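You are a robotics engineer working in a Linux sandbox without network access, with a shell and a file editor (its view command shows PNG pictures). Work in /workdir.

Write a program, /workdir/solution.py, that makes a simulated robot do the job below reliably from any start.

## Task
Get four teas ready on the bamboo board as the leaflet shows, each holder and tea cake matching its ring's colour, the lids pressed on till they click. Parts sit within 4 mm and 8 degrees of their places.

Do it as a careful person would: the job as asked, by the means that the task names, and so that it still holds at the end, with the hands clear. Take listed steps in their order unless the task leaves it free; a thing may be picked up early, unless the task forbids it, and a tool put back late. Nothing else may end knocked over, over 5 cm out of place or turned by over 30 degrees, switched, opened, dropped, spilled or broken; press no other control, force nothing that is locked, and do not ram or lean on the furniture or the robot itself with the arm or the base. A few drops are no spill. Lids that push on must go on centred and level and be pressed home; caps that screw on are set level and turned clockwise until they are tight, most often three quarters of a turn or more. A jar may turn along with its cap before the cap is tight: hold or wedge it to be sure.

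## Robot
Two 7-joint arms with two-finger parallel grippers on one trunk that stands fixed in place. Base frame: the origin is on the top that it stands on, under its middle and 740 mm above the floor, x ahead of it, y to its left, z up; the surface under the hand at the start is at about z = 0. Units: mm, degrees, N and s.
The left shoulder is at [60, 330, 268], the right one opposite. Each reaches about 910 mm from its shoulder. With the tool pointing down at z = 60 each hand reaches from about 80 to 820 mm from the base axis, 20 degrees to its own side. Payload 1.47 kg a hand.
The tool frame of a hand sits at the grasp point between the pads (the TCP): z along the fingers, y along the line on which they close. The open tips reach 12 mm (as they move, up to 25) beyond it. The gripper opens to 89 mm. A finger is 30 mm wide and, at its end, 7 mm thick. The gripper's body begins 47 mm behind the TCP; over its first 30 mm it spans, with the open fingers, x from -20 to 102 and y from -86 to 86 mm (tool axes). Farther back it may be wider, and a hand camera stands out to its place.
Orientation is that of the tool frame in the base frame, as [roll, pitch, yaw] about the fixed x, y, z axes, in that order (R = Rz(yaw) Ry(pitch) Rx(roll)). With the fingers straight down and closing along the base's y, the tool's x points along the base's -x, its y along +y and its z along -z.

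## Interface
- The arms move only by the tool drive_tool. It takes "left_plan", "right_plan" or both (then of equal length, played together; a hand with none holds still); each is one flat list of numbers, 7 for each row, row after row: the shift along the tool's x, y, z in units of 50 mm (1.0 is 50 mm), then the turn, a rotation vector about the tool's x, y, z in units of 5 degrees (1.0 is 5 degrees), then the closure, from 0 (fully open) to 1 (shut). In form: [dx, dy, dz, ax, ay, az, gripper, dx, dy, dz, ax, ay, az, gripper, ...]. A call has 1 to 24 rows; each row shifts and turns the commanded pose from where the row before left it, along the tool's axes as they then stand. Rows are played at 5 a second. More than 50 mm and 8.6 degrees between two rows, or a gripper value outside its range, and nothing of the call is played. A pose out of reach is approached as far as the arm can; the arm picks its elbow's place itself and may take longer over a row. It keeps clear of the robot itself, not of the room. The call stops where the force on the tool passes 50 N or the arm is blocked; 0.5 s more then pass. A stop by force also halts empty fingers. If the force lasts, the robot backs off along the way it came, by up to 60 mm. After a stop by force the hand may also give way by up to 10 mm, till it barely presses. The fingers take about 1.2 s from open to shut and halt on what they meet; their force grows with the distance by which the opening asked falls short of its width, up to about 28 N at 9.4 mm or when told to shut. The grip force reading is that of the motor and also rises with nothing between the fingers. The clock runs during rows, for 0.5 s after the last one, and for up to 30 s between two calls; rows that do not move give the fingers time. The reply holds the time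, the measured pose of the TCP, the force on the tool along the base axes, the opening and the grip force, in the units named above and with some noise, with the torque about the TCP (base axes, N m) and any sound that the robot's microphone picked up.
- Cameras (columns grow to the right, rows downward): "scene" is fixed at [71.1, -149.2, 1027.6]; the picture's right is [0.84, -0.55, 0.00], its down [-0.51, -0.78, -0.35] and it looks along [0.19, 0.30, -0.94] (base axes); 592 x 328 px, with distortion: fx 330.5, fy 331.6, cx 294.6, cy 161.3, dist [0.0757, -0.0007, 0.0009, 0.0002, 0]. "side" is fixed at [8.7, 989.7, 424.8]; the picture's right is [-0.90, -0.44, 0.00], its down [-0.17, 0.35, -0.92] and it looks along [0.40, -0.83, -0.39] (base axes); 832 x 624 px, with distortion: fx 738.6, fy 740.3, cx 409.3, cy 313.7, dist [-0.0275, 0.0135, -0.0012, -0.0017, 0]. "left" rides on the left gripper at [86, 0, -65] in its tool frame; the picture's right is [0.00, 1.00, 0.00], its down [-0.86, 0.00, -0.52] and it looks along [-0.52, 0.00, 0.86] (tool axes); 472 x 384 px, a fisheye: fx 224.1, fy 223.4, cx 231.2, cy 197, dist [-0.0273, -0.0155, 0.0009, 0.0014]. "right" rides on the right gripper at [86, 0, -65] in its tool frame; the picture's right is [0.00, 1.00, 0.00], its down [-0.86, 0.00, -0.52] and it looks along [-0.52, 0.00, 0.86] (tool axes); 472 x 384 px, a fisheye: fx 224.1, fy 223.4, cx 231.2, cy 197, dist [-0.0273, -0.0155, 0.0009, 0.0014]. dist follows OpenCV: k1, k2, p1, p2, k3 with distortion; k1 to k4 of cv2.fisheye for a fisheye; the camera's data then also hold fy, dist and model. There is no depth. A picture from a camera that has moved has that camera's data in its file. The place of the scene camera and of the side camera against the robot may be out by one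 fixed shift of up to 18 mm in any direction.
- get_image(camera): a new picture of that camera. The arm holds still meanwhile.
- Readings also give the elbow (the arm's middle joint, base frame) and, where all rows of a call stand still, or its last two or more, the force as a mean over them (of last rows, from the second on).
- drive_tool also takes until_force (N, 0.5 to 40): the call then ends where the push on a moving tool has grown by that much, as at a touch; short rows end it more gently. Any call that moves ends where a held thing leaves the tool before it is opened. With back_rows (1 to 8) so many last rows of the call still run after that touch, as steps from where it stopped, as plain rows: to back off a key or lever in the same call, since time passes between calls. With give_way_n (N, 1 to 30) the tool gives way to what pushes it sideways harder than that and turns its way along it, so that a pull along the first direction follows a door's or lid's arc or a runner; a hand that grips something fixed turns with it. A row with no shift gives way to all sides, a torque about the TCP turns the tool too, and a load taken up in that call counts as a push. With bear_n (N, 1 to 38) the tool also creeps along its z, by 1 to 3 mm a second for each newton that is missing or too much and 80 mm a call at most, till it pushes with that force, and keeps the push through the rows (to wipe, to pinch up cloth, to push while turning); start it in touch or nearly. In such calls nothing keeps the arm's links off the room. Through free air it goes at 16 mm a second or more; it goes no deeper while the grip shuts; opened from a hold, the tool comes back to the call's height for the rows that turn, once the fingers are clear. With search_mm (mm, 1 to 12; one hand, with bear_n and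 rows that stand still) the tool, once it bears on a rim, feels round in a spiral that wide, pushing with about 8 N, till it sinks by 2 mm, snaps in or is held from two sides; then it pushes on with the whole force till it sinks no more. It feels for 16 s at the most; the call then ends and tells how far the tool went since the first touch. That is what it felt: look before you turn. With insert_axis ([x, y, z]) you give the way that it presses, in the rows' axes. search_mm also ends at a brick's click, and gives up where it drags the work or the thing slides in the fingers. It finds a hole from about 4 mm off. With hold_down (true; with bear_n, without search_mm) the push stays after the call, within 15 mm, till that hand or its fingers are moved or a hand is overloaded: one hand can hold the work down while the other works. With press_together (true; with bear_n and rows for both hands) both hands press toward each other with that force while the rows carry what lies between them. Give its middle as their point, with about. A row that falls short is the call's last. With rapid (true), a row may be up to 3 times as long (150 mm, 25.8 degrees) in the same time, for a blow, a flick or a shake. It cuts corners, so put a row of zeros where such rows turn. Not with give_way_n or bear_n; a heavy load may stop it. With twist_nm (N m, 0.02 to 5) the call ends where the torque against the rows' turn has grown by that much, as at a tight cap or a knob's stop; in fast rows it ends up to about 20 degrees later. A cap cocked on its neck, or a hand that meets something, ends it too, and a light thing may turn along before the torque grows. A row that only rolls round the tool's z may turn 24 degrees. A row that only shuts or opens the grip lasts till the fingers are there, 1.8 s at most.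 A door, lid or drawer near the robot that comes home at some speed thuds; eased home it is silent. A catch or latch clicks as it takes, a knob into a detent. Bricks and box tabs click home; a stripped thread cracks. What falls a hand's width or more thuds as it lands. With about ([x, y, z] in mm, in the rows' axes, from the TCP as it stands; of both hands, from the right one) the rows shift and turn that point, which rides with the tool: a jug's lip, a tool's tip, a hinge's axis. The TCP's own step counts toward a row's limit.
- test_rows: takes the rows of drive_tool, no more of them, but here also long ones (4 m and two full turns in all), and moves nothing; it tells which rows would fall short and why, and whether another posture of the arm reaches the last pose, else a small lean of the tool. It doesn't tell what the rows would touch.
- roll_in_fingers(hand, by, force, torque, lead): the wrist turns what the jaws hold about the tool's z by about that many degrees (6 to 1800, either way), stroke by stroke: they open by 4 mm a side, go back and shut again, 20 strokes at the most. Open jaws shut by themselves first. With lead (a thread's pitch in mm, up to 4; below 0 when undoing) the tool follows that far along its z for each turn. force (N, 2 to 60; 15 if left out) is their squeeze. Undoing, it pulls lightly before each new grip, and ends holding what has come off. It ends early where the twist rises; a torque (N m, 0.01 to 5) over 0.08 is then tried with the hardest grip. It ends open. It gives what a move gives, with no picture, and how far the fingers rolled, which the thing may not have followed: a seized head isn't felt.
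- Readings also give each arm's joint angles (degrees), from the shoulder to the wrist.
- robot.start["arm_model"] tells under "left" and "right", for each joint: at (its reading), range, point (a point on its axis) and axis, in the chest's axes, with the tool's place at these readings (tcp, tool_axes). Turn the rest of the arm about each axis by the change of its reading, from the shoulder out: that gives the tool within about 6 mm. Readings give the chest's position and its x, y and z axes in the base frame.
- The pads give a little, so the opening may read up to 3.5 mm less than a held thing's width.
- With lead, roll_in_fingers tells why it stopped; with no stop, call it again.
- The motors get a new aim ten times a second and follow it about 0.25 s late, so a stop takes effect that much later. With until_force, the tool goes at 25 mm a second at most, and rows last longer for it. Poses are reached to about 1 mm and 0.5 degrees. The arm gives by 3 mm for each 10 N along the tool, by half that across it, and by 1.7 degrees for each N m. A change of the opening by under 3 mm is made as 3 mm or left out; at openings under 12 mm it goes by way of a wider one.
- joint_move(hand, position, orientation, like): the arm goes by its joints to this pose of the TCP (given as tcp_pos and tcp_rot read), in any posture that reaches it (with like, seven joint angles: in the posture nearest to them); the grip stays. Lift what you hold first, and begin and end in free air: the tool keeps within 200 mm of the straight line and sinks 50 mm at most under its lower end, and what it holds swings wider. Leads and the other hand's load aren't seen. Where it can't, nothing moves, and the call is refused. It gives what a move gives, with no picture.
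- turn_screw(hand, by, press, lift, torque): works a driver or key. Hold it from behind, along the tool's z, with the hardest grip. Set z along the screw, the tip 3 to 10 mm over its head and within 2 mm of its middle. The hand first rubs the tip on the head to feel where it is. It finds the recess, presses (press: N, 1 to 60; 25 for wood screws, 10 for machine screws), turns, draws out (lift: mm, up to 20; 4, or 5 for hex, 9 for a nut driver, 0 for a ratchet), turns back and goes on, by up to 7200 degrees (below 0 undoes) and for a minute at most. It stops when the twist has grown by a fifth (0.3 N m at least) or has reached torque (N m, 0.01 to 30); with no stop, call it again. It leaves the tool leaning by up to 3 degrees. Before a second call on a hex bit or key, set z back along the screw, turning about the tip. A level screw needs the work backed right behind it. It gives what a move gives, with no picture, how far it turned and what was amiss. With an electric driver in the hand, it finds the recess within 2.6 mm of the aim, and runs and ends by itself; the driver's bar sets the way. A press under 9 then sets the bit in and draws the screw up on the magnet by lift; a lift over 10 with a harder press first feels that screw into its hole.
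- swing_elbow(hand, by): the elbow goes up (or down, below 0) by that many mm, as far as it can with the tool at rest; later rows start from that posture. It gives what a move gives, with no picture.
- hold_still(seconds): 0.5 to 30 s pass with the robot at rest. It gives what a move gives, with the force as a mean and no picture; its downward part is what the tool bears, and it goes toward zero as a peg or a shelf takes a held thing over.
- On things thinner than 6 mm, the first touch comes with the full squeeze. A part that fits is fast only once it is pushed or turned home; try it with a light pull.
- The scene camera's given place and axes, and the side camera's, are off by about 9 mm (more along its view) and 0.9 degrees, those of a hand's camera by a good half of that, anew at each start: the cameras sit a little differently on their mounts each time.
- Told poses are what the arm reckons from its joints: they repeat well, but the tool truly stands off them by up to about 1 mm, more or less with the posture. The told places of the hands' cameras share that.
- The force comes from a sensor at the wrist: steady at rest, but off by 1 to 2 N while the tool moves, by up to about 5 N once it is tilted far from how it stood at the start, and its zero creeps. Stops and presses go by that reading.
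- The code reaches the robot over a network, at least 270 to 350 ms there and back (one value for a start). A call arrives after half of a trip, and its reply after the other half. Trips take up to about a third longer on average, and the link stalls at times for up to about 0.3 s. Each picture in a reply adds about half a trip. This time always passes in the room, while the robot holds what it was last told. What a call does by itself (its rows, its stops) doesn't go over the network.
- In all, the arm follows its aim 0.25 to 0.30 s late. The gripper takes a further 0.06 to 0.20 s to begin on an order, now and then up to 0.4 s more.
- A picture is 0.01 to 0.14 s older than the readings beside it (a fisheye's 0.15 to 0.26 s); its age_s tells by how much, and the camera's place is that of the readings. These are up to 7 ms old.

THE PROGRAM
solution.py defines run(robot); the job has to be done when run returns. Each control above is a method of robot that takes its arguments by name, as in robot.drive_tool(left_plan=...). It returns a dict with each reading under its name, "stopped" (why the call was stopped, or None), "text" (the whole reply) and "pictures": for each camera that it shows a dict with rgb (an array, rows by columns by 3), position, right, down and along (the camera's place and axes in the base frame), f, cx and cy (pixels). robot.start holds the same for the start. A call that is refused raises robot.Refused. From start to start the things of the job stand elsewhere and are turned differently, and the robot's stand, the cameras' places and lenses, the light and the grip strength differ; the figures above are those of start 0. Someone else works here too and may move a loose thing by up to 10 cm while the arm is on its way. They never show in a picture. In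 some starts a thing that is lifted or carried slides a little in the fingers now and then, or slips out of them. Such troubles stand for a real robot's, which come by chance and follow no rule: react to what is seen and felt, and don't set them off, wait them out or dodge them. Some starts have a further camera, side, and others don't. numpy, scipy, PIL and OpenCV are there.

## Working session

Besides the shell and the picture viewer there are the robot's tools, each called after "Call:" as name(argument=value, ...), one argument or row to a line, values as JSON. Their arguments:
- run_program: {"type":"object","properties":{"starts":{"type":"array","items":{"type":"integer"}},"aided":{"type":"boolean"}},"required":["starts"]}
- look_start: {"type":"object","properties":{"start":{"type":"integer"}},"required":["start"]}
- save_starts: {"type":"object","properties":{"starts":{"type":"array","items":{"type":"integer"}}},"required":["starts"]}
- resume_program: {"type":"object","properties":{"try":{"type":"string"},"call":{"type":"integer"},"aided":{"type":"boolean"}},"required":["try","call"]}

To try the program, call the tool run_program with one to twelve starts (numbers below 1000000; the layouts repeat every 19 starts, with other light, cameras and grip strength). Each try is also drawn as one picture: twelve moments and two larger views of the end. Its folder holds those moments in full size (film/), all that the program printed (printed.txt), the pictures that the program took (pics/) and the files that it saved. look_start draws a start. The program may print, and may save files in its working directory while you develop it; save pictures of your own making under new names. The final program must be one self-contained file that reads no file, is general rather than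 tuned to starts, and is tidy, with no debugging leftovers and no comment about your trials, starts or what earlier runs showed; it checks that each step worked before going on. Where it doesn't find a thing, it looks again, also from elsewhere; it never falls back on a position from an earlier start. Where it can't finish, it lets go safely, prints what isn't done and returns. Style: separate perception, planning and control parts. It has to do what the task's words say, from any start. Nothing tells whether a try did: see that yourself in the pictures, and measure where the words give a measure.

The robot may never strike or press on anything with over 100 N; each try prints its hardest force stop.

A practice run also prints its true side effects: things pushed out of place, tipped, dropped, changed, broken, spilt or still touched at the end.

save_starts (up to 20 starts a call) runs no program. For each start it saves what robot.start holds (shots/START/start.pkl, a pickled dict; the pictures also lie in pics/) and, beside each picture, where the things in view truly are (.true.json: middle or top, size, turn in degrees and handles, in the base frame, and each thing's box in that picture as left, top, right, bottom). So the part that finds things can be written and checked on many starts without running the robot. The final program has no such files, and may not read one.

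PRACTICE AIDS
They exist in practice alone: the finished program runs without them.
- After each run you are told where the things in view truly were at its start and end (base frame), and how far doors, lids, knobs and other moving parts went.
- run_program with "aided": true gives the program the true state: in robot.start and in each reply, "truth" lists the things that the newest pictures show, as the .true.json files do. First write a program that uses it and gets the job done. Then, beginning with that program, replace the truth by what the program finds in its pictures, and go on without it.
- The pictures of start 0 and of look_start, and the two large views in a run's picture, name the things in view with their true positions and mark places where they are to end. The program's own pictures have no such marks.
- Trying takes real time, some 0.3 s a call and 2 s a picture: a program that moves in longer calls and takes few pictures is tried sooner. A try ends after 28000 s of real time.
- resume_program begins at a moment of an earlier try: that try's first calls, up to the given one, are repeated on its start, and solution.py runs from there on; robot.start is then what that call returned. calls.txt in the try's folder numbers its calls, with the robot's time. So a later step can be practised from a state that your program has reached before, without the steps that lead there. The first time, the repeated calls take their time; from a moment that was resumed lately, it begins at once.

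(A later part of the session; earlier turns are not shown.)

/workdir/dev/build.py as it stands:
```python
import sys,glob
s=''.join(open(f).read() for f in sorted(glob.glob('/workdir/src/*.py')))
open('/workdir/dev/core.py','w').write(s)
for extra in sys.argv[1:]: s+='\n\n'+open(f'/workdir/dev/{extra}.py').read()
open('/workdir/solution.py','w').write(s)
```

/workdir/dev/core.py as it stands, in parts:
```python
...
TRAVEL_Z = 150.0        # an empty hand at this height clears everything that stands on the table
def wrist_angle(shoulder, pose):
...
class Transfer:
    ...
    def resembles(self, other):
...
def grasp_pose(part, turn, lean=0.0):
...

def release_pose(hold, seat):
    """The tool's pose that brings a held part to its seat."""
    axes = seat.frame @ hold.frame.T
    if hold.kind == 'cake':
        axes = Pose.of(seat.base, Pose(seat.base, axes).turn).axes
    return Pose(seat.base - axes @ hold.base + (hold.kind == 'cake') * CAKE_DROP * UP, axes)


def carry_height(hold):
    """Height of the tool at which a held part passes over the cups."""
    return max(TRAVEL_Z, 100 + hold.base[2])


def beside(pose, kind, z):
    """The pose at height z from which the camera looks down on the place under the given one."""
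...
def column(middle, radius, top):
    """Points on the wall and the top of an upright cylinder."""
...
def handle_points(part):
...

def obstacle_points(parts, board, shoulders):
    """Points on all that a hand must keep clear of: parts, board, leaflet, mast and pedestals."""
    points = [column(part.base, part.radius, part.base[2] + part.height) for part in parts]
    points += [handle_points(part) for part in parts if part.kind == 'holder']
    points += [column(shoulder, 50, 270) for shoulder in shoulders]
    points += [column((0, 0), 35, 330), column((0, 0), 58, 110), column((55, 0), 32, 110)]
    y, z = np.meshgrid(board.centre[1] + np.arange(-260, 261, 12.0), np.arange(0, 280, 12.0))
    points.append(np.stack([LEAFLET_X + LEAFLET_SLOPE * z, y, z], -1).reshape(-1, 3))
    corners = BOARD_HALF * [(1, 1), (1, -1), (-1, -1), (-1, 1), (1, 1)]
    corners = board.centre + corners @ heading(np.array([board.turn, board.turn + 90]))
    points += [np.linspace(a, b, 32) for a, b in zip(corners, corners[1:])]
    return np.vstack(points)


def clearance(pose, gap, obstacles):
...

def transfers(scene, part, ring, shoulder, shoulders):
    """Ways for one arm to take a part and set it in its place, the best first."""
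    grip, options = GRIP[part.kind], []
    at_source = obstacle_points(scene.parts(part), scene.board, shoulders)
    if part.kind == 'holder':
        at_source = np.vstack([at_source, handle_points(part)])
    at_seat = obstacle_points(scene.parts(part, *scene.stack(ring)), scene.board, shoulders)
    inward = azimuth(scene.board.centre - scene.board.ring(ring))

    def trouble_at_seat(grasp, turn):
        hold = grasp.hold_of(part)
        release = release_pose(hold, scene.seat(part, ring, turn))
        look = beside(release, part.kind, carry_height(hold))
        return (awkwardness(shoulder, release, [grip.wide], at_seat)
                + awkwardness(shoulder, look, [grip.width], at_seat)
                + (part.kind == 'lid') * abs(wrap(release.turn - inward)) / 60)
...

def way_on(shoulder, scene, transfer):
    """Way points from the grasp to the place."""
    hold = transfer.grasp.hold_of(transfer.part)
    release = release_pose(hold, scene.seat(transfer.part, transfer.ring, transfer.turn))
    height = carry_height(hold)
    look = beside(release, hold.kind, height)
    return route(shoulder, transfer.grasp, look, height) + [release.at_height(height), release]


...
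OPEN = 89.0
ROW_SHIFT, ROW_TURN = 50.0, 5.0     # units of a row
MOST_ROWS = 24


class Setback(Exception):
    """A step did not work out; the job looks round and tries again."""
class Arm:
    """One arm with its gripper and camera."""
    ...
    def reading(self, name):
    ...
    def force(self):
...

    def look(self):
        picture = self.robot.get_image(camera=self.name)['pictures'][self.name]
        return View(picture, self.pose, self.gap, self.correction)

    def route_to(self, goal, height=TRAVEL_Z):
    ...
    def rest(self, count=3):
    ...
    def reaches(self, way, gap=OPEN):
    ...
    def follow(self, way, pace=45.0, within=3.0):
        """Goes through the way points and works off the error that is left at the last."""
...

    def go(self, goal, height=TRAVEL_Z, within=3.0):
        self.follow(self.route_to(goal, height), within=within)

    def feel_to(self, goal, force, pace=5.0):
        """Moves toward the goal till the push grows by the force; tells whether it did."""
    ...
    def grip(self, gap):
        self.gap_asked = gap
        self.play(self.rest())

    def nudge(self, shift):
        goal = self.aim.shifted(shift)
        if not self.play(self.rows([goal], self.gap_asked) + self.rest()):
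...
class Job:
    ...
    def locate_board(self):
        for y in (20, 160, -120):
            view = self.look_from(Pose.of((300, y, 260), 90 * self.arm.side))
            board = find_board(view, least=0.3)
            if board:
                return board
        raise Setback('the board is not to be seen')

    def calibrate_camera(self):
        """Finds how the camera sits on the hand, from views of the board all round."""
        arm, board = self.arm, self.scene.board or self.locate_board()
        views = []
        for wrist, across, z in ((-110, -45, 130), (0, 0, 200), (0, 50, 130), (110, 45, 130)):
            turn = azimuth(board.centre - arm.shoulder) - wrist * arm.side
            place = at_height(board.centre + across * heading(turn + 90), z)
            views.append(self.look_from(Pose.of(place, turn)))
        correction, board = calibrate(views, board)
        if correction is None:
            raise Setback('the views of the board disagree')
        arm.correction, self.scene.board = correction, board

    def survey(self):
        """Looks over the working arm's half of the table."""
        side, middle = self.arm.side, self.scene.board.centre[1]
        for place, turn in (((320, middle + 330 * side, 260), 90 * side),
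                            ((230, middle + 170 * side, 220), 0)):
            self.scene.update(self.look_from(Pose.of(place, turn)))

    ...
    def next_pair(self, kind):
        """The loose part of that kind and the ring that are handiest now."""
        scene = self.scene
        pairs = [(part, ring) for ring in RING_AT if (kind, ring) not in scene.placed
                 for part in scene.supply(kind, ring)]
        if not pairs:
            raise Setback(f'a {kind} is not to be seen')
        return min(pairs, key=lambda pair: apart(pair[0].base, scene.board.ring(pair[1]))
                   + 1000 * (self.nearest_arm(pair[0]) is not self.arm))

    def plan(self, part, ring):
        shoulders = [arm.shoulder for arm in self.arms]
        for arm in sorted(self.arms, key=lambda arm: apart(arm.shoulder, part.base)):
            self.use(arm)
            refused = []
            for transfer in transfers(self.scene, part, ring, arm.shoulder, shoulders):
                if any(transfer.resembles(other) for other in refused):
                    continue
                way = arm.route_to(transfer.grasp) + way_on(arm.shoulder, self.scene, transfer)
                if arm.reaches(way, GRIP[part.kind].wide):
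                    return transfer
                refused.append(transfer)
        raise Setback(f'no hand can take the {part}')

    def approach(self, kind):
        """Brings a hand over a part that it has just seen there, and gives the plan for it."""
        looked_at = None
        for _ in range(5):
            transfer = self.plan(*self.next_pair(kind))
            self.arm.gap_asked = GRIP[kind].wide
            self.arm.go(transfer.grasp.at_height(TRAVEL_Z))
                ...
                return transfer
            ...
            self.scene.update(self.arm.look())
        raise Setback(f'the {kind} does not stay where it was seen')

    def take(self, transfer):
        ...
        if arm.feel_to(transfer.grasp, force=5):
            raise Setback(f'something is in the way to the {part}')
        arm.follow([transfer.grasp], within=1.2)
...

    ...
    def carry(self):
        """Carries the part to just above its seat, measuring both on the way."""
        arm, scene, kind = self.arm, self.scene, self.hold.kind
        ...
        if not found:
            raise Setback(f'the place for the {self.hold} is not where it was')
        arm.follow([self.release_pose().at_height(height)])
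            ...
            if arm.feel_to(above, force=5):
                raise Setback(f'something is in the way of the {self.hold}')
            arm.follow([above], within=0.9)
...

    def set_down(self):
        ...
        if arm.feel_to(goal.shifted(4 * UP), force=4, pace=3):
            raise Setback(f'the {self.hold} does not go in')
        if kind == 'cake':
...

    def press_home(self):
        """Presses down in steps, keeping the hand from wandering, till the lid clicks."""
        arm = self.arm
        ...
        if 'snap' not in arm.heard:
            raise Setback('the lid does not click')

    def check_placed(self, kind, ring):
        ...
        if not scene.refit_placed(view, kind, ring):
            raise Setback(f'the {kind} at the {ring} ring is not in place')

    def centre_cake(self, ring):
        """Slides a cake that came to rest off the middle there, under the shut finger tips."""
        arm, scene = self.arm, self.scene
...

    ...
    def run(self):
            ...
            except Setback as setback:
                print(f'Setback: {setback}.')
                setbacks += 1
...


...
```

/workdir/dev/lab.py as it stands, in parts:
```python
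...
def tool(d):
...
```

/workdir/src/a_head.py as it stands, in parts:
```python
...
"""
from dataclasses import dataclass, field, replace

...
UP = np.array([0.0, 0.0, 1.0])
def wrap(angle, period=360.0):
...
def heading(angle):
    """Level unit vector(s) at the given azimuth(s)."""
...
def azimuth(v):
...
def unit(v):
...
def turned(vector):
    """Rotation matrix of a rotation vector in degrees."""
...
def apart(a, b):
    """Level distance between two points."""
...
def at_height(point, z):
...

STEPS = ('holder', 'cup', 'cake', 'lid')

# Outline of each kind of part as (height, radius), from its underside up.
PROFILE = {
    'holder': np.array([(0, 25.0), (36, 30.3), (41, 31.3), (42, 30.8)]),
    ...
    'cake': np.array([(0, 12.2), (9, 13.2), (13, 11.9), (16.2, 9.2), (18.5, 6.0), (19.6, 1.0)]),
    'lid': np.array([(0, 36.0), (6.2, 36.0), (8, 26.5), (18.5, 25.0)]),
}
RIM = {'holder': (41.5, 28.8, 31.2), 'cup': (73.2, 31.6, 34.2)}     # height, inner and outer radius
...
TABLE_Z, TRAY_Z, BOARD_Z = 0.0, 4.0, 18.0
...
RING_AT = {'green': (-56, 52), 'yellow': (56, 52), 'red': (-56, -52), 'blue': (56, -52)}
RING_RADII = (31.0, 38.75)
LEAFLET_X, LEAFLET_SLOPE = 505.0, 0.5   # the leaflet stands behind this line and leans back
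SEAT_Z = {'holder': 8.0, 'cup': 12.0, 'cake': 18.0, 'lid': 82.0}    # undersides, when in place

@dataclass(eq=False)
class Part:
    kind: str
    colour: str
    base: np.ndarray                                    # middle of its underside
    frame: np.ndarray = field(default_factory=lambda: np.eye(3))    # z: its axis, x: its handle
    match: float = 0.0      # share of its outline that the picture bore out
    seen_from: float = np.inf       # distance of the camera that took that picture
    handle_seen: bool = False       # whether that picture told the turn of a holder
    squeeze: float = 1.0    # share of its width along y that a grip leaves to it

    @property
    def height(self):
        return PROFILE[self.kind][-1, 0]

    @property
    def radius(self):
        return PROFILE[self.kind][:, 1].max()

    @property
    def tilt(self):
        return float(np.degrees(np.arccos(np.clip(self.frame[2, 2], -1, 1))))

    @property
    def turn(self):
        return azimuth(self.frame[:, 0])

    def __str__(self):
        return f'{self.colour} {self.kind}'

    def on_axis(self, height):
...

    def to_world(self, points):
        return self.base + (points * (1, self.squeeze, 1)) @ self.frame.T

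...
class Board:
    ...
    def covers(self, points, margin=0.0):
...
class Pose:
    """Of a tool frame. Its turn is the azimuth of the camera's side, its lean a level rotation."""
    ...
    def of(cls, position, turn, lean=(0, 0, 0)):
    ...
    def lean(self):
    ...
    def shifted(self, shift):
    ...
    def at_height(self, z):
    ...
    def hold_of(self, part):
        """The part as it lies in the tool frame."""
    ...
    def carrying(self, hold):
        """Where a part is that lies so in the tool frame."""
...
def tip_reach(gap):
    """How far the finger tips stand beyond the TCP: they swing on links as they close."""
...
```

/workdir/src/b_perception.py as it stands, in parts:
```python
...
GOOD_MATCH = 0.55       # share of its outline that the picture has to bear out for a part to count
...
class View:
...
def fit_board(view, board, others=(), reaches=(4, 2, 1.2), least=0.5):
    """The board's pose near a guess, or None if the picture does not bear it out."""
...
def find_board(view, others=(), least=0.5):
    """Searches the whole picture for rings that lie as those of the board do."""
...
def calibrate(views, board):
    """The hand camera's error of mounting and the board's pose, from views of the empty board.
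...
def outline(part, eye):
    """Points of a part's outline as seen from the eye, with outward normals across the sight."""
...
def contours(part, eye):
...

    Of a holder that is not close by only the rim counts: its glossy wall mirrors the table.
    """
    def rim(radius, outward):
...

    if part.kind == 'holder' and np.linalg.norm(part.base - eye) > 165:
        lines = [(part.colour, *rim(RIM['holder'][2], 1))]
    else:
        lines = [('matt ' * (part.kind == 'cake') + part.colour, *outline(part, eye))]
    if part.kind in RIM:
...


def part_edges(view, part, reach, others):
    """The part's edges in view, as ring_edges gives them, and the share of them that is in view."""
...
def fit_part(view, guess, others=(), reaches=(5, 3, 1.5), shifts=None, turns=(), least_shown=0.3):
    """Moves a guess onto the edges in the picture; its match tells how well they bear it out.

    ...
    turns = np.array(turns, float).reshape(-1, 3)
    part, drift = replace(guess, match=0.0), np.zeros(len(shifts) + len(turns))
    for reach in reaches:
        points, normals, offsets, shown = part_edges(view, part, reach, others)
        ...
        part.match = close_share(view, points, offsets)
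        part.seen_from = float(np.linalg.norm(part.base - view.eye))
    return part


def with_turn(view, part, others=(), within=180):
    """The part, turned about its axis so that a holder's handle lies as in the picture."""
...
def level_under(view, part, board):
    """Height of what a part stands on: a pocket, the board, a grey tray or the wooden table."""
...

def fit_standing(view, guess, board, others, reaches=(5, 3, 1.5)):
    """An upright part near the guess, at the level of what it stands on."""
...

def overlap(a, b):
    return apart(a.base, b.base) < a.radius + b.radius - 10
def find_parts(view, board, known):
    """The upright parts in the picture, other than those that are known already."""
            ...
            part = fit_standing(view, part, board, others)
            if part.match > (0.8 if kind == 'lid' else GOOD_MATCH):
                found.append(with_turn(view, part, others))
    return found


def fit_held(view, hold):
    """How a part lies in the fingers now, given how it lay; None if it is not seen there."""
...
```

```bash
cd /workdir && python3 - <<'EOF'
s=open('src/a_head.py').read()
def rep(a,b,cnt=1):
    global s
    assert s.count(a)>=1,a
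    s=s.replace(a,b)
rep("""    'lid': np.array([(0, 36.0), (6.2, 36.0), (8, 26.5), (18.5, 25.0)]),""",
"""    'lid': np.array([(0, 36.0), (5.4, 36.0), (8, 26.5), (18.5, 25.0)]),
    'lid without skirt': np.array([(4.9, 36.0), (5.4, 36.0), (8, 26.5), (18.5, 25.0)]),""")
rep("""    seen_from: float = np.inf       # distance of the camera that took that picture
""","""    seen_from: np.ndarray = None    # place of the camera that took that picture
""")
rep("""    def __str__(self):
        return f'{self.colour} {self.kind}'
""","""    @property
    def seen_over(self):
        return np.linalg.norm(self.base - self.seen_from)

    def __str__(self):
        return f'{self.colour} {self.kind}'
""")
rep("""    def to_world(self, points):""","""    def at_level(self, z):
        \"\"\"The part moved along the line on which it was seen, till it stands at that height.\"\"\"
        sight = self.on_axis(0.8 * self.height) - self.seen_from
        return replace(self, base=self.base + (z - self.base[2]) * sight / sight[2])

    def to_world(self, points):""")
open('src/a_head.py','w').write(s)

s=open('src/b_perception.py').read()
rep("""    Of a holder that is not close by only the rim counts: its glossy wall mirrors the table.
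    \"\"\"""","""    Of a holder that is not close by only the rim counts: its glossy wall mirrors the table. The
    skirt of a lid that lies on the table is mostly in shadow, so its edge is left out.
    \"\"\"""")
rep("""    if part.kind == 'holder' and np.linalg.norm(part.base - eye) > 165:
        lines = [(part.colour, *rim(RIM['holder'][2], 1))]
    else:
""","""    close = np.linalg.norm(part.base - eye) < 165
    if part.kind == 'holder' and not close:
        lines = [(part.colour, *rim(RIM['holder'][2], 1))]
    elif part.kind == 'lid' and part.base[2] < 30:
        points, normals = outline(replace(part, kind='lid without skirt'), eye)
        plain = normals[:, 2] > (-0.25 if close else -1)
        lines = [('white', points[plain], normals[plain])]
    else:
""")
rep("""    part, drift = replace(guess, match=0.0), np.zeros(len(shifts) + len(turns))
""","""    part, drift = replace(guess, match=0.0, seen_from=view.eye), np.zeros(len(shifts) + len(turns))
""")
rep("""        part.seen_from = float(np.linalg.norm(part.base - view.eye))
""","")
a=s.index("def fit_standing("); b=s.index("def overlap(")
s=s[:a]+'''def fit_standing(view, guess, board, others):
    """An upright part near the guess, at the level of what it stands on."""
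    part = fit_part(view, guess, others)
    if part.match > 0.3:
        level = level_under(view, part, board)
        if level != part.base[2]:
            part = fit_part(view, part.at_level(level), others)
    return part


def fit_close(view, part, others):
    """A part that was seen from above, from close by: the two sights tell tray from table."""
    levels = (TABLE_Z, TRAY_Z) if part.base[2] <= TRAY_Z else (part.base[2],)
    fits = [(guess, fit_part(view, guess, others, least_shown=0.2))
            for guess in map(part.at_level, levels)]
    guess, seen = min(fits, key=lambda fit: apart(fit[0].base, fit[1].base) - 3 * fit[1].match
                      + 0.2 * abs(fit[0].base[2] - part.base[2]))
    there = seen.match > 0.35 and apart(seen.base, guess.base) < 4
    return with_turn(view, seen, within=20) if there else None


'''+s[b:]
rep("""            if part.match > (0.8 if kind == 'lid' else GOOD_MATCH):
                found.append(with_turn(view, part, others))
""","""            if part.match > (0.8 if kind == 'lid' else GOOD_MATCH):
                part = with_turn(view, part, others)
                may_be_ring = kind == 'holder' and not part.handle_seen and board.covers(part.base)
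                if not may_be_ring:
                    found.append(part)
""")
a=s.index("def fit_held("); 
s=s[:a]+'''def fit_held(view, hold, most_slide):
    """How a part lies in the fingers now, given how it lay; None if the picture does not tell."""
    x, y, z = view.tool.axes.T
    if hold.kind == 'cake':
        ways = dict(shifts=(2 * x, 0.5 * y, z))
    else:
        ways = dict(shifts=(0.5 * x, 0.5 * y, 2 * z), turns=(0.3 * x, 2 * y))
    before, best = view.tool.carrying(hold), None
    for slide in np.arange(0, most_slide, 5):
        guess = replace(before, base=before.base + slide * z)
        part = fit_part(view, guess, least_shown=0.2, **ways)
        if best is None or part.match > best.match + 0.1:
            best = part
        if best.match > 0.7:
            break
    if best.match < 0.45:
        return None
    ends = [np.array([part.base, part.on_axis(part.height)]) - view.eye for part in (before, best)]
    if np.linalg.norm(np.cross(unit(ends[0]), ends[1]), axis=1).max() < 1.3:
        best = replace(before, match=best.match)    # no slide shows across the line of sight
    return view.tool.hold_of(with_turn(view, best, within=20))


class Scene:
    """What is known to stand where."""

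    def __init__(self):
        self.board = None
        self.loose = []
        self.placed = {}    # by kind and ring

    def parts(self, *but):
        return [part for part in self.loose + list(self.placed.values()) if part not in but]

    def stack(self, ring):
        return [self.placed[kind, ring] for kind in STEPS if (kind, ring) in self.placed]

    def missing(self):
        return [(kind, ring) for kind in STEPS for ring in RING_AT
                if (kind, ring) not in self.placed]

    def update(self, view):
        """Finds the loose parts in a picture and forgets those that are plainly gone."""
        for part in list(self.loose):
            others = self.parts(part)
            if apart(part.base, view.eye) > 260 or part_edges(view, part, 1.5, others)[3] < 0.7:
                continue
            seen = fit_standing(view, part, self.board, others)
            if seen.match < 0.35:
                self.loose.remove(part)
            elif seen.match > GOOD_MATCH and (seen.seen_over < 1.1 * part.seen_over
                                              or apart(seen.base, part.base) > 3):
                self.loose[self.loose.index(part)] = with_turn(view, seen, others)
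        self.loose += find_parts(view, self.board, self.parts())

    def again(self, part):
        """The present entry of a loose part; None if it has gone from its place."""
        same = [p for p in self.loose if str(p) == str(part) and apart(p.base, part.base) < 8]
        return same[0] if same else None

    def supply(self, kind, ring):
        """The loose parts that would do for a ring; of a coloured kind, only the surest one."""
        parts = [p for p in self.loose if p.kind == kind and p.colour in (ring, 'white')]
        parts.sort(key=lambda part: part.seen_over / 1000 - part.match)
        lacking = sum(key[0] == kind for key in self.missing())
        return parts[:1 if kind in ('holder', 'cake') else lacking]

    def accounts_for(self, kind):
        """Whether a loose part is known for each ring that lacks one of that kind."""
        rings = [ring for lacking, ring in self.missing() if lacking == kind]
        return len({part for ring in rings for part in self.supply(kind, ring)}) >= len(rings)

    def seat(self, part, ring, turn):
        """The part as it is to stand at the ring, on what is there already."""
        middle = self.board.ring(ring)
        if part.kind in RESTS_ON:
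            below = self.placed[RESTS_ON[part.kind], ring].base
            middle = below if part.kind == 'lid' else (middle + below) / 2
        return replace(part, base=at_height(middle, SEAT_Z[part.kind]), frame=turned(turn * UP),
                       squeeze=1.0)

    def misfit(self, kind, ring):
        """How far a placed part is from its place, as a share of what the task allows."""
        part = self.placed[kind, ring]
        shift = apart(part.base, self.board.ring(ring))
        if kind in RESTS_ON:
            shift = max(shift, apart(part.base, self.placed[RESTS_ON[kind], ring].base))
        skew = abs(wrap(part.turn - self.board.turn)) if kind == 'holder' else 0
        return max(shift / ALLOWED_SHIFT, skew / ALLOWED_TURN)

    def refit_board(self, view, hiding=()):
        board = fit_board(view, self.board, self.parts() + list(hiding), least=0.4)
        if board:
            self.move_board(board)
        return board is not None

    def move_board(self, board):
        spin = turned((board.turn - self.board.turn) * UP)
        for part in self.placed.values():
            part.base = board.centre + spin @ (part.base - self.board.centre)
            part.frame = spin @ part.frame
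        self.board = board

    def refit_placed(self, view, kind, ring, hiding=()):
        """Measures a placed part anew; tells whether it was found in its place."""
        part = self.placed[kind, ring]
        others = self.parts(*self.stack(ring)) + list(hiding)
        if kind == 'cup':
            others.append(self.placed['holder', ring])
        seen = fit_part(view, part, others, reaches=(8, 5, 3, 1.5))
        if seen.match > 0.5:
            self.placed[kind, ring] = with_turn(view, seen, others)
        return seen.match > 0.5

    def unplace(self, kind, ring):
        """Forgets that a part is in its place, and all that was on it."""
        for above in STEPS[STEPS.index(kind):]:
            self.placed.pop((above, ring), None)
'''
open('src/b_perception.py','w').write(s)

s=open('src/a_head.py').read()
rep("""STEPS = ('holder', 'cup', 'cake', 'lid')
""","""STEPS = ('holder', 'cup', 'cake', 'lid')
RESTS_ON = {'cup': 'holder', 'cake': 'cup', 'lid': 'cup'}
ALLOWED_SHIFT, ALLOWED_TURN = 4.0, 8.0
""")
open('src/a_head.py','w').write(s)

s=open('src/d_planning.py').read()
a=s.index("@dataclass\nclass Grip"); b=s.index("@dataclass\nclass Transfer")
s=s[:a]+'''@dataclass
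class Grip:
    """How a kind of part is handled."""
    wide: float         # opening on the way down
    shut: float         # opening that is asked for, to hold it
    width: float        # opening when it is held
    contact: float      # height on the part at which the pads bear
    overlap: float      # how far the tips reach below that
    most_lean: int
    aside: float        # how far the hand keeps back from the seat while the camera measures it
    entry: float        # height over the release at which it is still clear of what takes it
    drop: float = 0.0   # height over the seat at which it is let go


GRIP = {
    'holder': Grip(wide=78, shut=54, width=60, contact=40, overlap=17, most_lean=30, aside=0,
                   entry=18),
    'cup': Grip(wide=84, shut=55, width=56, contact=72, overlap=21, most_lean=20, aside=40,
                entry=46),
    'cake': Grip(wide=44, shut=22, width=26.5, contact=8, overlap=5, most_lean=10, aside=75,
                 entry=38, drop=40),     # the fingers fit no deeper into the cup
    'lid': Grip(wide=62, shut=46, width=52.4, contact=14, overlap=6, most_lean=10, aside=75,
                entry=12),
}
SOFT_CUP_WIDTH = 66.7   # a cup is squeezed oval in proportion as the opening falls short of this


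'''+s[b:]
a=s.index("def release_pose("); b=s.index("def carry_height(")
s=s[:a]+'''def pose_for(hold, place):
    """The tool's pose that brings a held part to a place."""
    axes = place.frame @ hold.frame.T
    return Pose(place.base - axes @ hold.base, axes)


def release_pose(hold, seat):
    if hold.kind == 'cake':     # the fingers go straight into the cup, however the cake lies
        upright = Pose.of(seat.base, pose_for(hold, seat).turn)
        seat = replace(seat, frame=upright.axes @ hold.frame)
    return pose_for(hold, seat).shifted(GRIP[hold.kind].drop * UP)


'''+s[b:]
rep("""def obstacle_points(parts, board, shoulders):""","""def obstacle_points(parts, board):""")
rep("""    points += [column(shoulder, 50, 270) for shoulder in shoulders]
""","""    points += [column(pedestal, 50, 270) for pedestal in PEDESTALS]
""")
rep("""def transfers(scene, part, ring, shoulder, shoulders):""","""def obstacles_round(scene, part):
    points = obstacle_points(scene.parts(part), scene.board)
    return np.vstack([points, handle_points(part)]) if part.kind == 'holder' else points


def transfers(scene, part, ring, shoulder):""")
rep("""    at_source = obstacle_points(scene.parts(part), scene.board, shoulders)
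    if part.kind == 'holder':
        at_source = np.vstack([at_source, handle_points(part)])
    at_seat = obstacle_points(scene.parts(part, *scene.stack(ring)), scene.board, shoulders)
""","""    at_source = obstacles_round(scene, part)
    at_seat = obstacle_points(scene.parts(part, *scene.stack(ring)), scene.board)
""")
rep("""def way_on(shoulder""","""def revised(scene, transfer):
    \"\"\"The same plan for the part as it is seen now; None if that plan no longer does.\"\"\"
    part = scene.again(transfer.part)
    if part is None or abs(wrap(part.turn - transfer.part.turn)) > 8:
        return None
    grasp = grasp_pose(part, transfer.grasp.turn, transfer.grasp.lean[1])
    if clearance(grasp, GRIP[part.kind].wide, obstacles_round(scene, part)) < 1.5:
        return None
    return replace(transfer, part=part, grasp=grasp)


def way_on(shoulder""")
open('src/d_planning.py','w').write(s)

s=open('src/a_head.py').read()
rep("""LEAFLET_X, LEAFLET_SLOPE""","""PEDESTALS = ((60, 330), (60, -330))
LEAFLET_X, LEAFLET_SLOPE""")
open('src/a_head.py','w').write(s)

s=open('src/e_control.py').read()
rep("""    def look(self):""","""    @property
    def holds(self):
        \"\"\"Whether the fingers bear on something.\"\"\"
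        return self.gap > 5 and self.reading('finger_force') > LEAST_GRIP

    def look(self):""")
rep("""MOST_ROWS = 24
""","""MOST_ROWS = 24
LEAST_GRIP = 1.2
""")
rep("""    def go(self, goal, height=TRAVEL_Z, within=3.0):
        self.follow(self.route_to(goal, height), within=within)
""","""    def go(self, goal, height=TRAVEL_Z, pace=45.0, within=3.0):
        self.follow(self.route_to(goal, height), pace, within)

    def rise_to(self, z, pace=25.0):
        \"\"\"Goes straight up, gently at first.\"\"\"
        start = self.aim.position[2]
        if z > start + 15:
            self.follow([self.aim.at_height(start + 15)], pace=8)
        if z > start:
            self.follow([self.aim.at_height(z)], pace)
""")
rep("""        self.gap_asked = gap
        self.play(self.rest())
""","""        self.gap_asked = gap
        for _ in range(3):
            if not self.play(self.rest()):
                break
""")
open('src/e_control.py','w').write(s)
EOF
cat > src/f_job.py <<'EOF'


# =================================================================================================
# The job
# =================================================================================================

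CARRY_PACE = 30.0
GOOD_FIT = 0.6      # share of the allowed error up to which a placed part is left as it is
MOST_SETBACKS = 8   # in a row, without a further part getting into its place
# Places from which a hand looks round: x, y outward from the board's middle, z, turn outward.
SURVEY = ((320, 330, 260, 90), (230, 170, 220, 0))
SEARCH = ((330, 60, 260, -90), (400, 280, 260, 140), (250, 520, 260, 0), (300, 480, 260, -60),
          (400, 100, 220, 110), (260, 60, 200, 20))


class Job:
    def __init__(self, robot):
        self.arms = [Arm(robot, 'right'), Arm(robot, 'left')]
        self.arm = None         # the one at work; the other is parked
        self.scene = Scene()
        self.transfer = None    # the plan for the part that was taken last
        self.hold = None        # the part in the hand, in the tool frame
        self.placings = Counter()   # by kind and ring

    # ---- getting to know the table --------------------------------------------------------------

    def park(self, arm):
        arm.go(Pose.of((330, 560 * arm.side, 260), 90 * arm.side))

    def use(self, arm):
        if arm is not self.arm:
            for other in self.arms:
                if other is not arm:
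                    self.park(other)
            self.arm = arm

    def look_from(self, pose):
        self.arm.go(pose, pace=CARRY_PACE if self.hold else 45)
        return self.arm.look()

    def hiding(self, view):
        return [view.tool.carrying(self.hold)] if self.hold else []

    def locate_board(self):
        for x, y in ((300, 20), (300, 160), (300, -120), (230, 60), (380, -40)):
            view = self.look_from(Pose.of((x, y, 260), 90 * self.arm.side))
            board = find_board(view, self.hiding(view), least=0.3)
            if board:
                return board
        raise Setback('the board is not to be seen')

    def calibrate_camera(self):
        """Finds how the camera sits on the hand, from views of the board all round."""
        arm, board = self.arm, self.scene.board or self.locate_board()
        views = []
        for wrist, across, z in ((-110, -45, 130), (0, 0, 200), (0, 50, 130), (110, 45, 130)):
            turn = azimuth(board.centre - arm.shoulder) - wrist * arm.side
            place = at_height(board.centre + across * heading(turn + 90), z)
            views.append(self.look_from(Pose.of(place, turn)))
        correction, self.scene.board = calibrate(views, board)
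        if correction is None:
            raise Setback('the views of the board disagree')
        arm.correction = correction

    def survey(self, places, until=lambda: False):
        """Looks over the working arm's half of the table."""
        arm, middle = self.arm, self.scene.board.centre[1]
        for x, y, z, turn in places:
            pose = Pose.of((x, middle + y * arm.side, z), turn * arm.side)
            if not until() and arm.reaches(arm.route_to(pose)):
                self.scene.update(self.look_from(pose))

    def search(self, kind):
        """Looks round with both hands till all the loose parts of a kind are found."""
        def found():
            return self.scene.accounts_for(kind)

        for places in (SURVEY, SEARCH):
            for arm in sorted(self.arms, key=lambda arm: arm is not self.arm):
                if not found():
                    self.use(arm)
                    self.survey(places, until=found)

    # ---- taking a part --------------------------------------------------------------------------

    def arms_for(self, part):
        return sorted(self.arms, key=lambda arm: apart(arm.shoulder, part.base))

    def next_pair(self, kind):
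        """The loose part of that kind and the ring that are handiest now."""
        scene = self.scene
        self.search(kind)
        pairs = [(part, ring) for ring in RING_AT if (kind, ring) not in scene.placed
                 for part in scene.supply(kind, ring)]
        if not pairs:
            raise Setback(f'a {kind} is not to be seen')

        def effort(pair):
            way = apart(pair[0].base, scene.board.ring(pair[1]))
            return way + 1000 * (way > 20 and self.arms_for(pair[0])[0] is not self.arm)

        return min(pairs, key=effort)

    def plan(self, part, ring):
        for arm in self.arms_for(part):
            self.use(arm)
            refused = []
            for transfer in transfers(self.scene, part, ring, arm.shoulder):
                if any(transfer.resembles(other) for other in refused):
                    continue
                way = arm.route_to(transfer.grasp) + way_on(arm.shoulder, self.scene, transfer)
                if arm.reaches(way, GRIP[part.kind].wide):
                    return transfer
                refused.append(transfer)
        raise Setback(f'no hand can take the {part}')

    def approach(self, kind):
        """Brings a hand over a part that it has just seen there, and gives the plan for it."""
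        for _ in range(6):
            transfer = self.plan(*self.next_pair(kind))
            self.arm.gap_asked = GRIP[kind].wide
            self.scene.update(self.look_from(transfer.grasp.at_height(TRAVEL_Z)))
            transfer = revised(self.scene, transfer)
            if transfer:
                return transfer
        raise Setback(f'the {kind} does not stay where it was seen')

    def take(self, transfer):
        """Goes down to the part, seeing on the way that it is still there, grips and lifts it."""
        arm, scene, part = self.arm, self.scene, transfer.part
        grip = GRIP[part.kind]
        clear = transfer.grasp.shifted((part.height - grip.contact + grip.overlap + 12) * UP)
        for pose in (clear, transfer.grasp):
            if arm.feel_to(pose, force=4):
                raise Setback(f'something is in the way to the {part}')
            arm.follow([pose], within=1.2)
            seen = fit_close(arm.look(), part, scene.parts(part))
            if seen is None:
                raise Setback(f'the {part} is not where it was')
        if part.kind != 'holder':
            seen.frame = turned(transfer.grasp.turn * UP)
            transfer = replace(transfer, turn=transfer.turn - part.turn + seen.turn)
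        hold = arm.pose.hold_of(seen)
        hold.base[1] = 0
        arm.grip(grip.shut)
        if not arm.holds:
            raise Setback(f'the fingers missed the {part}')
        scene.loose.remove(part)
        self.transfer, self.hold = transfer, hold
        arm.rise_to(carry_height(hold))
        self.check_hold(arm.look())

    def check_hold(self, view):
        """Makes sure that the part is in the hand, and sees whether it has slid."""
        if not self.arm.holds:
            raise Setback(f'the {self.hold} has slipped out')
        if self.hold.kind == 'cup':
            self.hold.squeeze = self.arm.gap / SOFT_CUP_WIDTH
        self.hold = fit_held(view, self.hold, GRIP[self.hold.kind].overlap - 1) or self.hold

    # ---- putting it in place --------------------------------------------------------------------

    def seat(self):
        return self.scene.seat(self.hold, self.transfer.ring, self.transfer.turn)

    def release_pose(self):
        return release_pose(self.hold, self.seat())

    def carry(self):
        """Carries the part to just above its seat, measuring both on the way."""
        arm, scene, kind = self.arm, self.scene, self.hold.kind
        height = carry_height(self.hold)
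        arm.go(beside(self.release_pose(), kind, height), height, CARRY_PACE)
        view = arm.look()
        self.check_hold(view)
        found = scene.refit_board(view, self.hiding(view))
        if kind in RESTS_ON:
            found = scene.refit_placed(view, RESTS_ON[kind], self.transfer.ring, self.hiding(view))
        if not found:
            raise Setback(f'the place for the {self.hold} is not where it was')
        arm.follow([self.release_pose().at_height(carry_height(self.hold))], CARRY_PACE)
        for _ in range(3):
            above = self.release_pose().shifted(GRIP[kind].entry * UP)
            if arm.feel_to(above, force=4):
                raise Setback(f'something is in the way of the {self.hold}')
            arm.follow([above], within=0.9)
            self.check_hold(arm.look())
            if apart(self.release_pose().position, above.position) < 0.8:
                break

    def set_down(self):
        """Lowers the part into its seat and lets go of it."""
        arm, kind = self.arm, self.hold.kind
        goal = self.release_pose()
        arm.heard = ''
        arm.feel_to(goal.shifted(4 * UP), force=4, pace=3)
        if kind == 'cake':
            arm.feel_to(goal, force=2, pace=1.5)
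        elif arm.pose.position[2] < goal.position[2] + 6:
            arm.feel_to(goal.shifted(-4 * UP), force=3, pace=1.2)
        if arm.pose.position[2] > goal.position[2] + 6:
            raise Setback(f'the {self.hold} does not go in')
        if kind == 'lid':
            self.press_home()
        if kind == 'cake':
            self.drop_cake()
        else:
            arm.grip(GRIP[kind].wide)
        key = kind, self.transfer.ring
        self.scene.placed[key], self.hold = self.seat(), None
        self.placings[key] += 1
        arm.follow([goal.shifted(25 * UP)], pace=8)

    def drop_cake(self):
        """Opens no wider than the cup has room for, and feels that the cake has gone."""
        for gap in (31, 33, 35):
            self.arm.grip(gap)
            self.arm.grip(GRIP['cake'].shut)
            if not self.arm.holds:
                return
        raise Setback('the cake does not leave the fingers')

    def press_home(self):
        """Presses down in steps, keeping the hand from wandering, till the lid clicks."""
        arm = self.arm
        start, idle = arm.pose, arm.force[2]
        for _ in range(16):
            if 'snap' in arm.heard or arm.force[2] - idle > 30:
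                break
            drift = at_height(start.position - arm.pose.position, 0)
            arm.nudge(0.8 * drift - 2 * UP)
        arm.follow([start.at_height(arm.pose.position[2] + 0.5)])
        if 'snap' not in arm.heard:
            raise Setback('the lid does not click')

    def check_placed(self, kind, ring):
        """Measures the part from above; one that is not at its ring is no longer counted."""
        arm, scene = self.arm, self.scene
        for swing in (0, 50):
            turn = arm.aim.turn - swing * np.sign(wrist_angle(arm.shoulder, arm.aim))
            view = self.look_from(beside(Pose.of(scene.board.ring(ring), turn), kind, TRAVEL_Z))
            scene.refit_board(view)
            if kind == 'cake':
                scene.refit_placed(view, 'cup', ring)
            if scene.refit_placed(view, kind, ring):
                return
        scene.unplace(kind, ring)
        raise Setback(f'the {kind} at the {ring} ring is not in place')

    def centre_cake(self, ring):
        """Slides a cake that came to rest off the middle there, under the shut finger tips."""
        arm, scene = self.arm, self.scene
        cake, cup = scene.placed['cake', ring], scene.placed['cup', ring]
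        touch = Pose.of(cake.on_axis(cake.height + tip_reach(0)), arm.aim.turn)
        arm.grip(0)
        arm.go(touch.at_height(125), 125, within=1.2)
        arm.feel_to(touch.shifted(5 * UP), force=4)
        arm.feel_to(touch.shifted(-4 * UP), force=3, pace=1.2)
        shift = at_height(scene.seat(cake, ring, 0).base - cake.base, 0)
        play = 1.4 * unit(at_height(cup.base - cake.base, 0))
        arm.follow([arm.aim.shifted(shift + play), arm.aim.shifted(shift)], pace=1.5)
        arm.rise_to(125, pace=8)

    def correct(self, kind, ring):
        """Has a part that is not well in its place moved there, or taken and set down anew."""
        scene, key = self.scene, (kind, ring)
        while kind == 'cake' and scene.misfit(*key) > GOOD_FIT and self.placings[key] < 5:
            self.placings[key] += 1
            self.centre_cake(ring)
            self.check_placed(*key)
        if kind in ('holder', 'cup') and scene.misfit(*key) > GOOD_FIT and self.placings[key] < 3:
            scene.loose.append(scene.placed.pop(key))

    # ---- when a step goes wrong -----------------------------------------------------------------

    def put_back(self):
        """Sets the part down where it was taken from."""
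        arm, height = self.arm, carry_height(self.hold)
        place = self.transfer.part
        if self.hold.kind != 'holder':
            place = replace(place, frame=turned(self.transfer.grasp.turn * UP))
        goal = pose_for(self.hold, place)
        arm.go(goal.at_height(height), height, CARRY_PACE)
        arm.feel_to(goal.shifted(-4 * UP), force=3)
        arm.grip(GRIP[place.kind].wide)
        self.hold = None
        self.scene.loose.append(place)
        arm.rise_to(TRAVEL_Z)

    def recover(self, setbacks):
        """Gets the hand clear and the knowledge of the table up to date."""
        arm, scene = self.arm, self.scene
        arm.aim = arm.pose
        arm.grip(arm.gap_asked)
        if not arm.holds:
            self.hold = None
        arm.rise_to(carry_height(self.hold) if self.hold else TRAVEL_Z, pace=15)
        if scene.board is None:
            return
        view = arm.look()
        if self.hold is None:
            scene.update(view)
        if setbacks > 1:
            scene.move_board(self.locate_board())
        if self.hold and setbacks > 2:
            self.put_back()
            self.inspect()

    def inspect(self):
        """Sees that the uppermost part at each ring is still in its place."""
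        for ring in RING_AT:
            stack = self.scene.stack(ring)
            if stack:
                self.use(self.arms_for(stack[-1])[0])
                self.check_placed(stack[-1].kind, ring)

    # ---- the whole ------------------------------------------------------------------------------

    def get_ready(self):
        for arm in self.arms:
            if not arm.correction.any():
                self.use(arm)
                self.calibrate_camera()
                self.survey(SURVEY)

    def place_next(self):
        if self.hold is None:
            self.take(self.approach(self.scene.missing()[0][0]))
        kind, ring = self.hold.kind, self.transfer.ring
        self.carry()
        self.set_down()
        self.check_placed(kind, ring)
        self.correct(kind, ring)

    def work(self):
        """Places part after part, till all are seen in place or too much has gone wrong."""
        setbacks, fewest, upset = 0, len(self.scene.missing()), False
        while setbacks <= MOST_SETBACKS:
            try:
                if upset:
                    upset = False
                    self.recover(setbacks)
                self.get_ready()
                if not self.scene.missing():
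                    self.inspect()
                    return
                self.place_next()
            except Setback as setback:
                print(f'Setback: {setback}.')
                setbacks, upset = setbacks + 1, True
            if len(self.scene.missing()) < fewest and not upset:
                setbacks, fewest = 0, len(self.scene.missing())

    def leave(self):
        """Lets go safely and takes the hands away."""
        try:
            self.recover(0)
            if self.hold:
                self.put_back()
            self.arm.gap_asked = OPEN
            self.park(self.arm)
        except Setback as setback:
            print(f'The hand could not be taken away: {setback}.')

    def report(self):
        for kind, ring in self.scene.missing():
            print(f'Not done: the {kind} at the {ring} ring.')
        off = [key for key in self.scene.placed if self.scene.misfit(*key) > 1]
        for kind, ring in off:
            print(f'Not done: the {kind} at the {ring} ring is too far from its place.')
        if not self.scene.missing() and not off:
            print('All four teas are ready.')


def run(robot):
    job = Job(robot)
    job.work()
    job.leave()
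    job.report()
EOF
sed -i 's/^from dataclasses import dataclass, field, replace/from collections import Counter\nfrom dataclasses import dataclass, field, replace/' src/a_head.py
python3 dev/build.py && python3 -c "import sys; sys.path.insert(0,'dev'); import core" && awk 'length>100{print FILENAME": "FNR}' src/*.py; grep -n "seen_from" dev/*.py | grep -v core.py | head
```

```text
src/b_perception.py: 142
src/b_perception.py: 146
src/b_perception.py: 214
```

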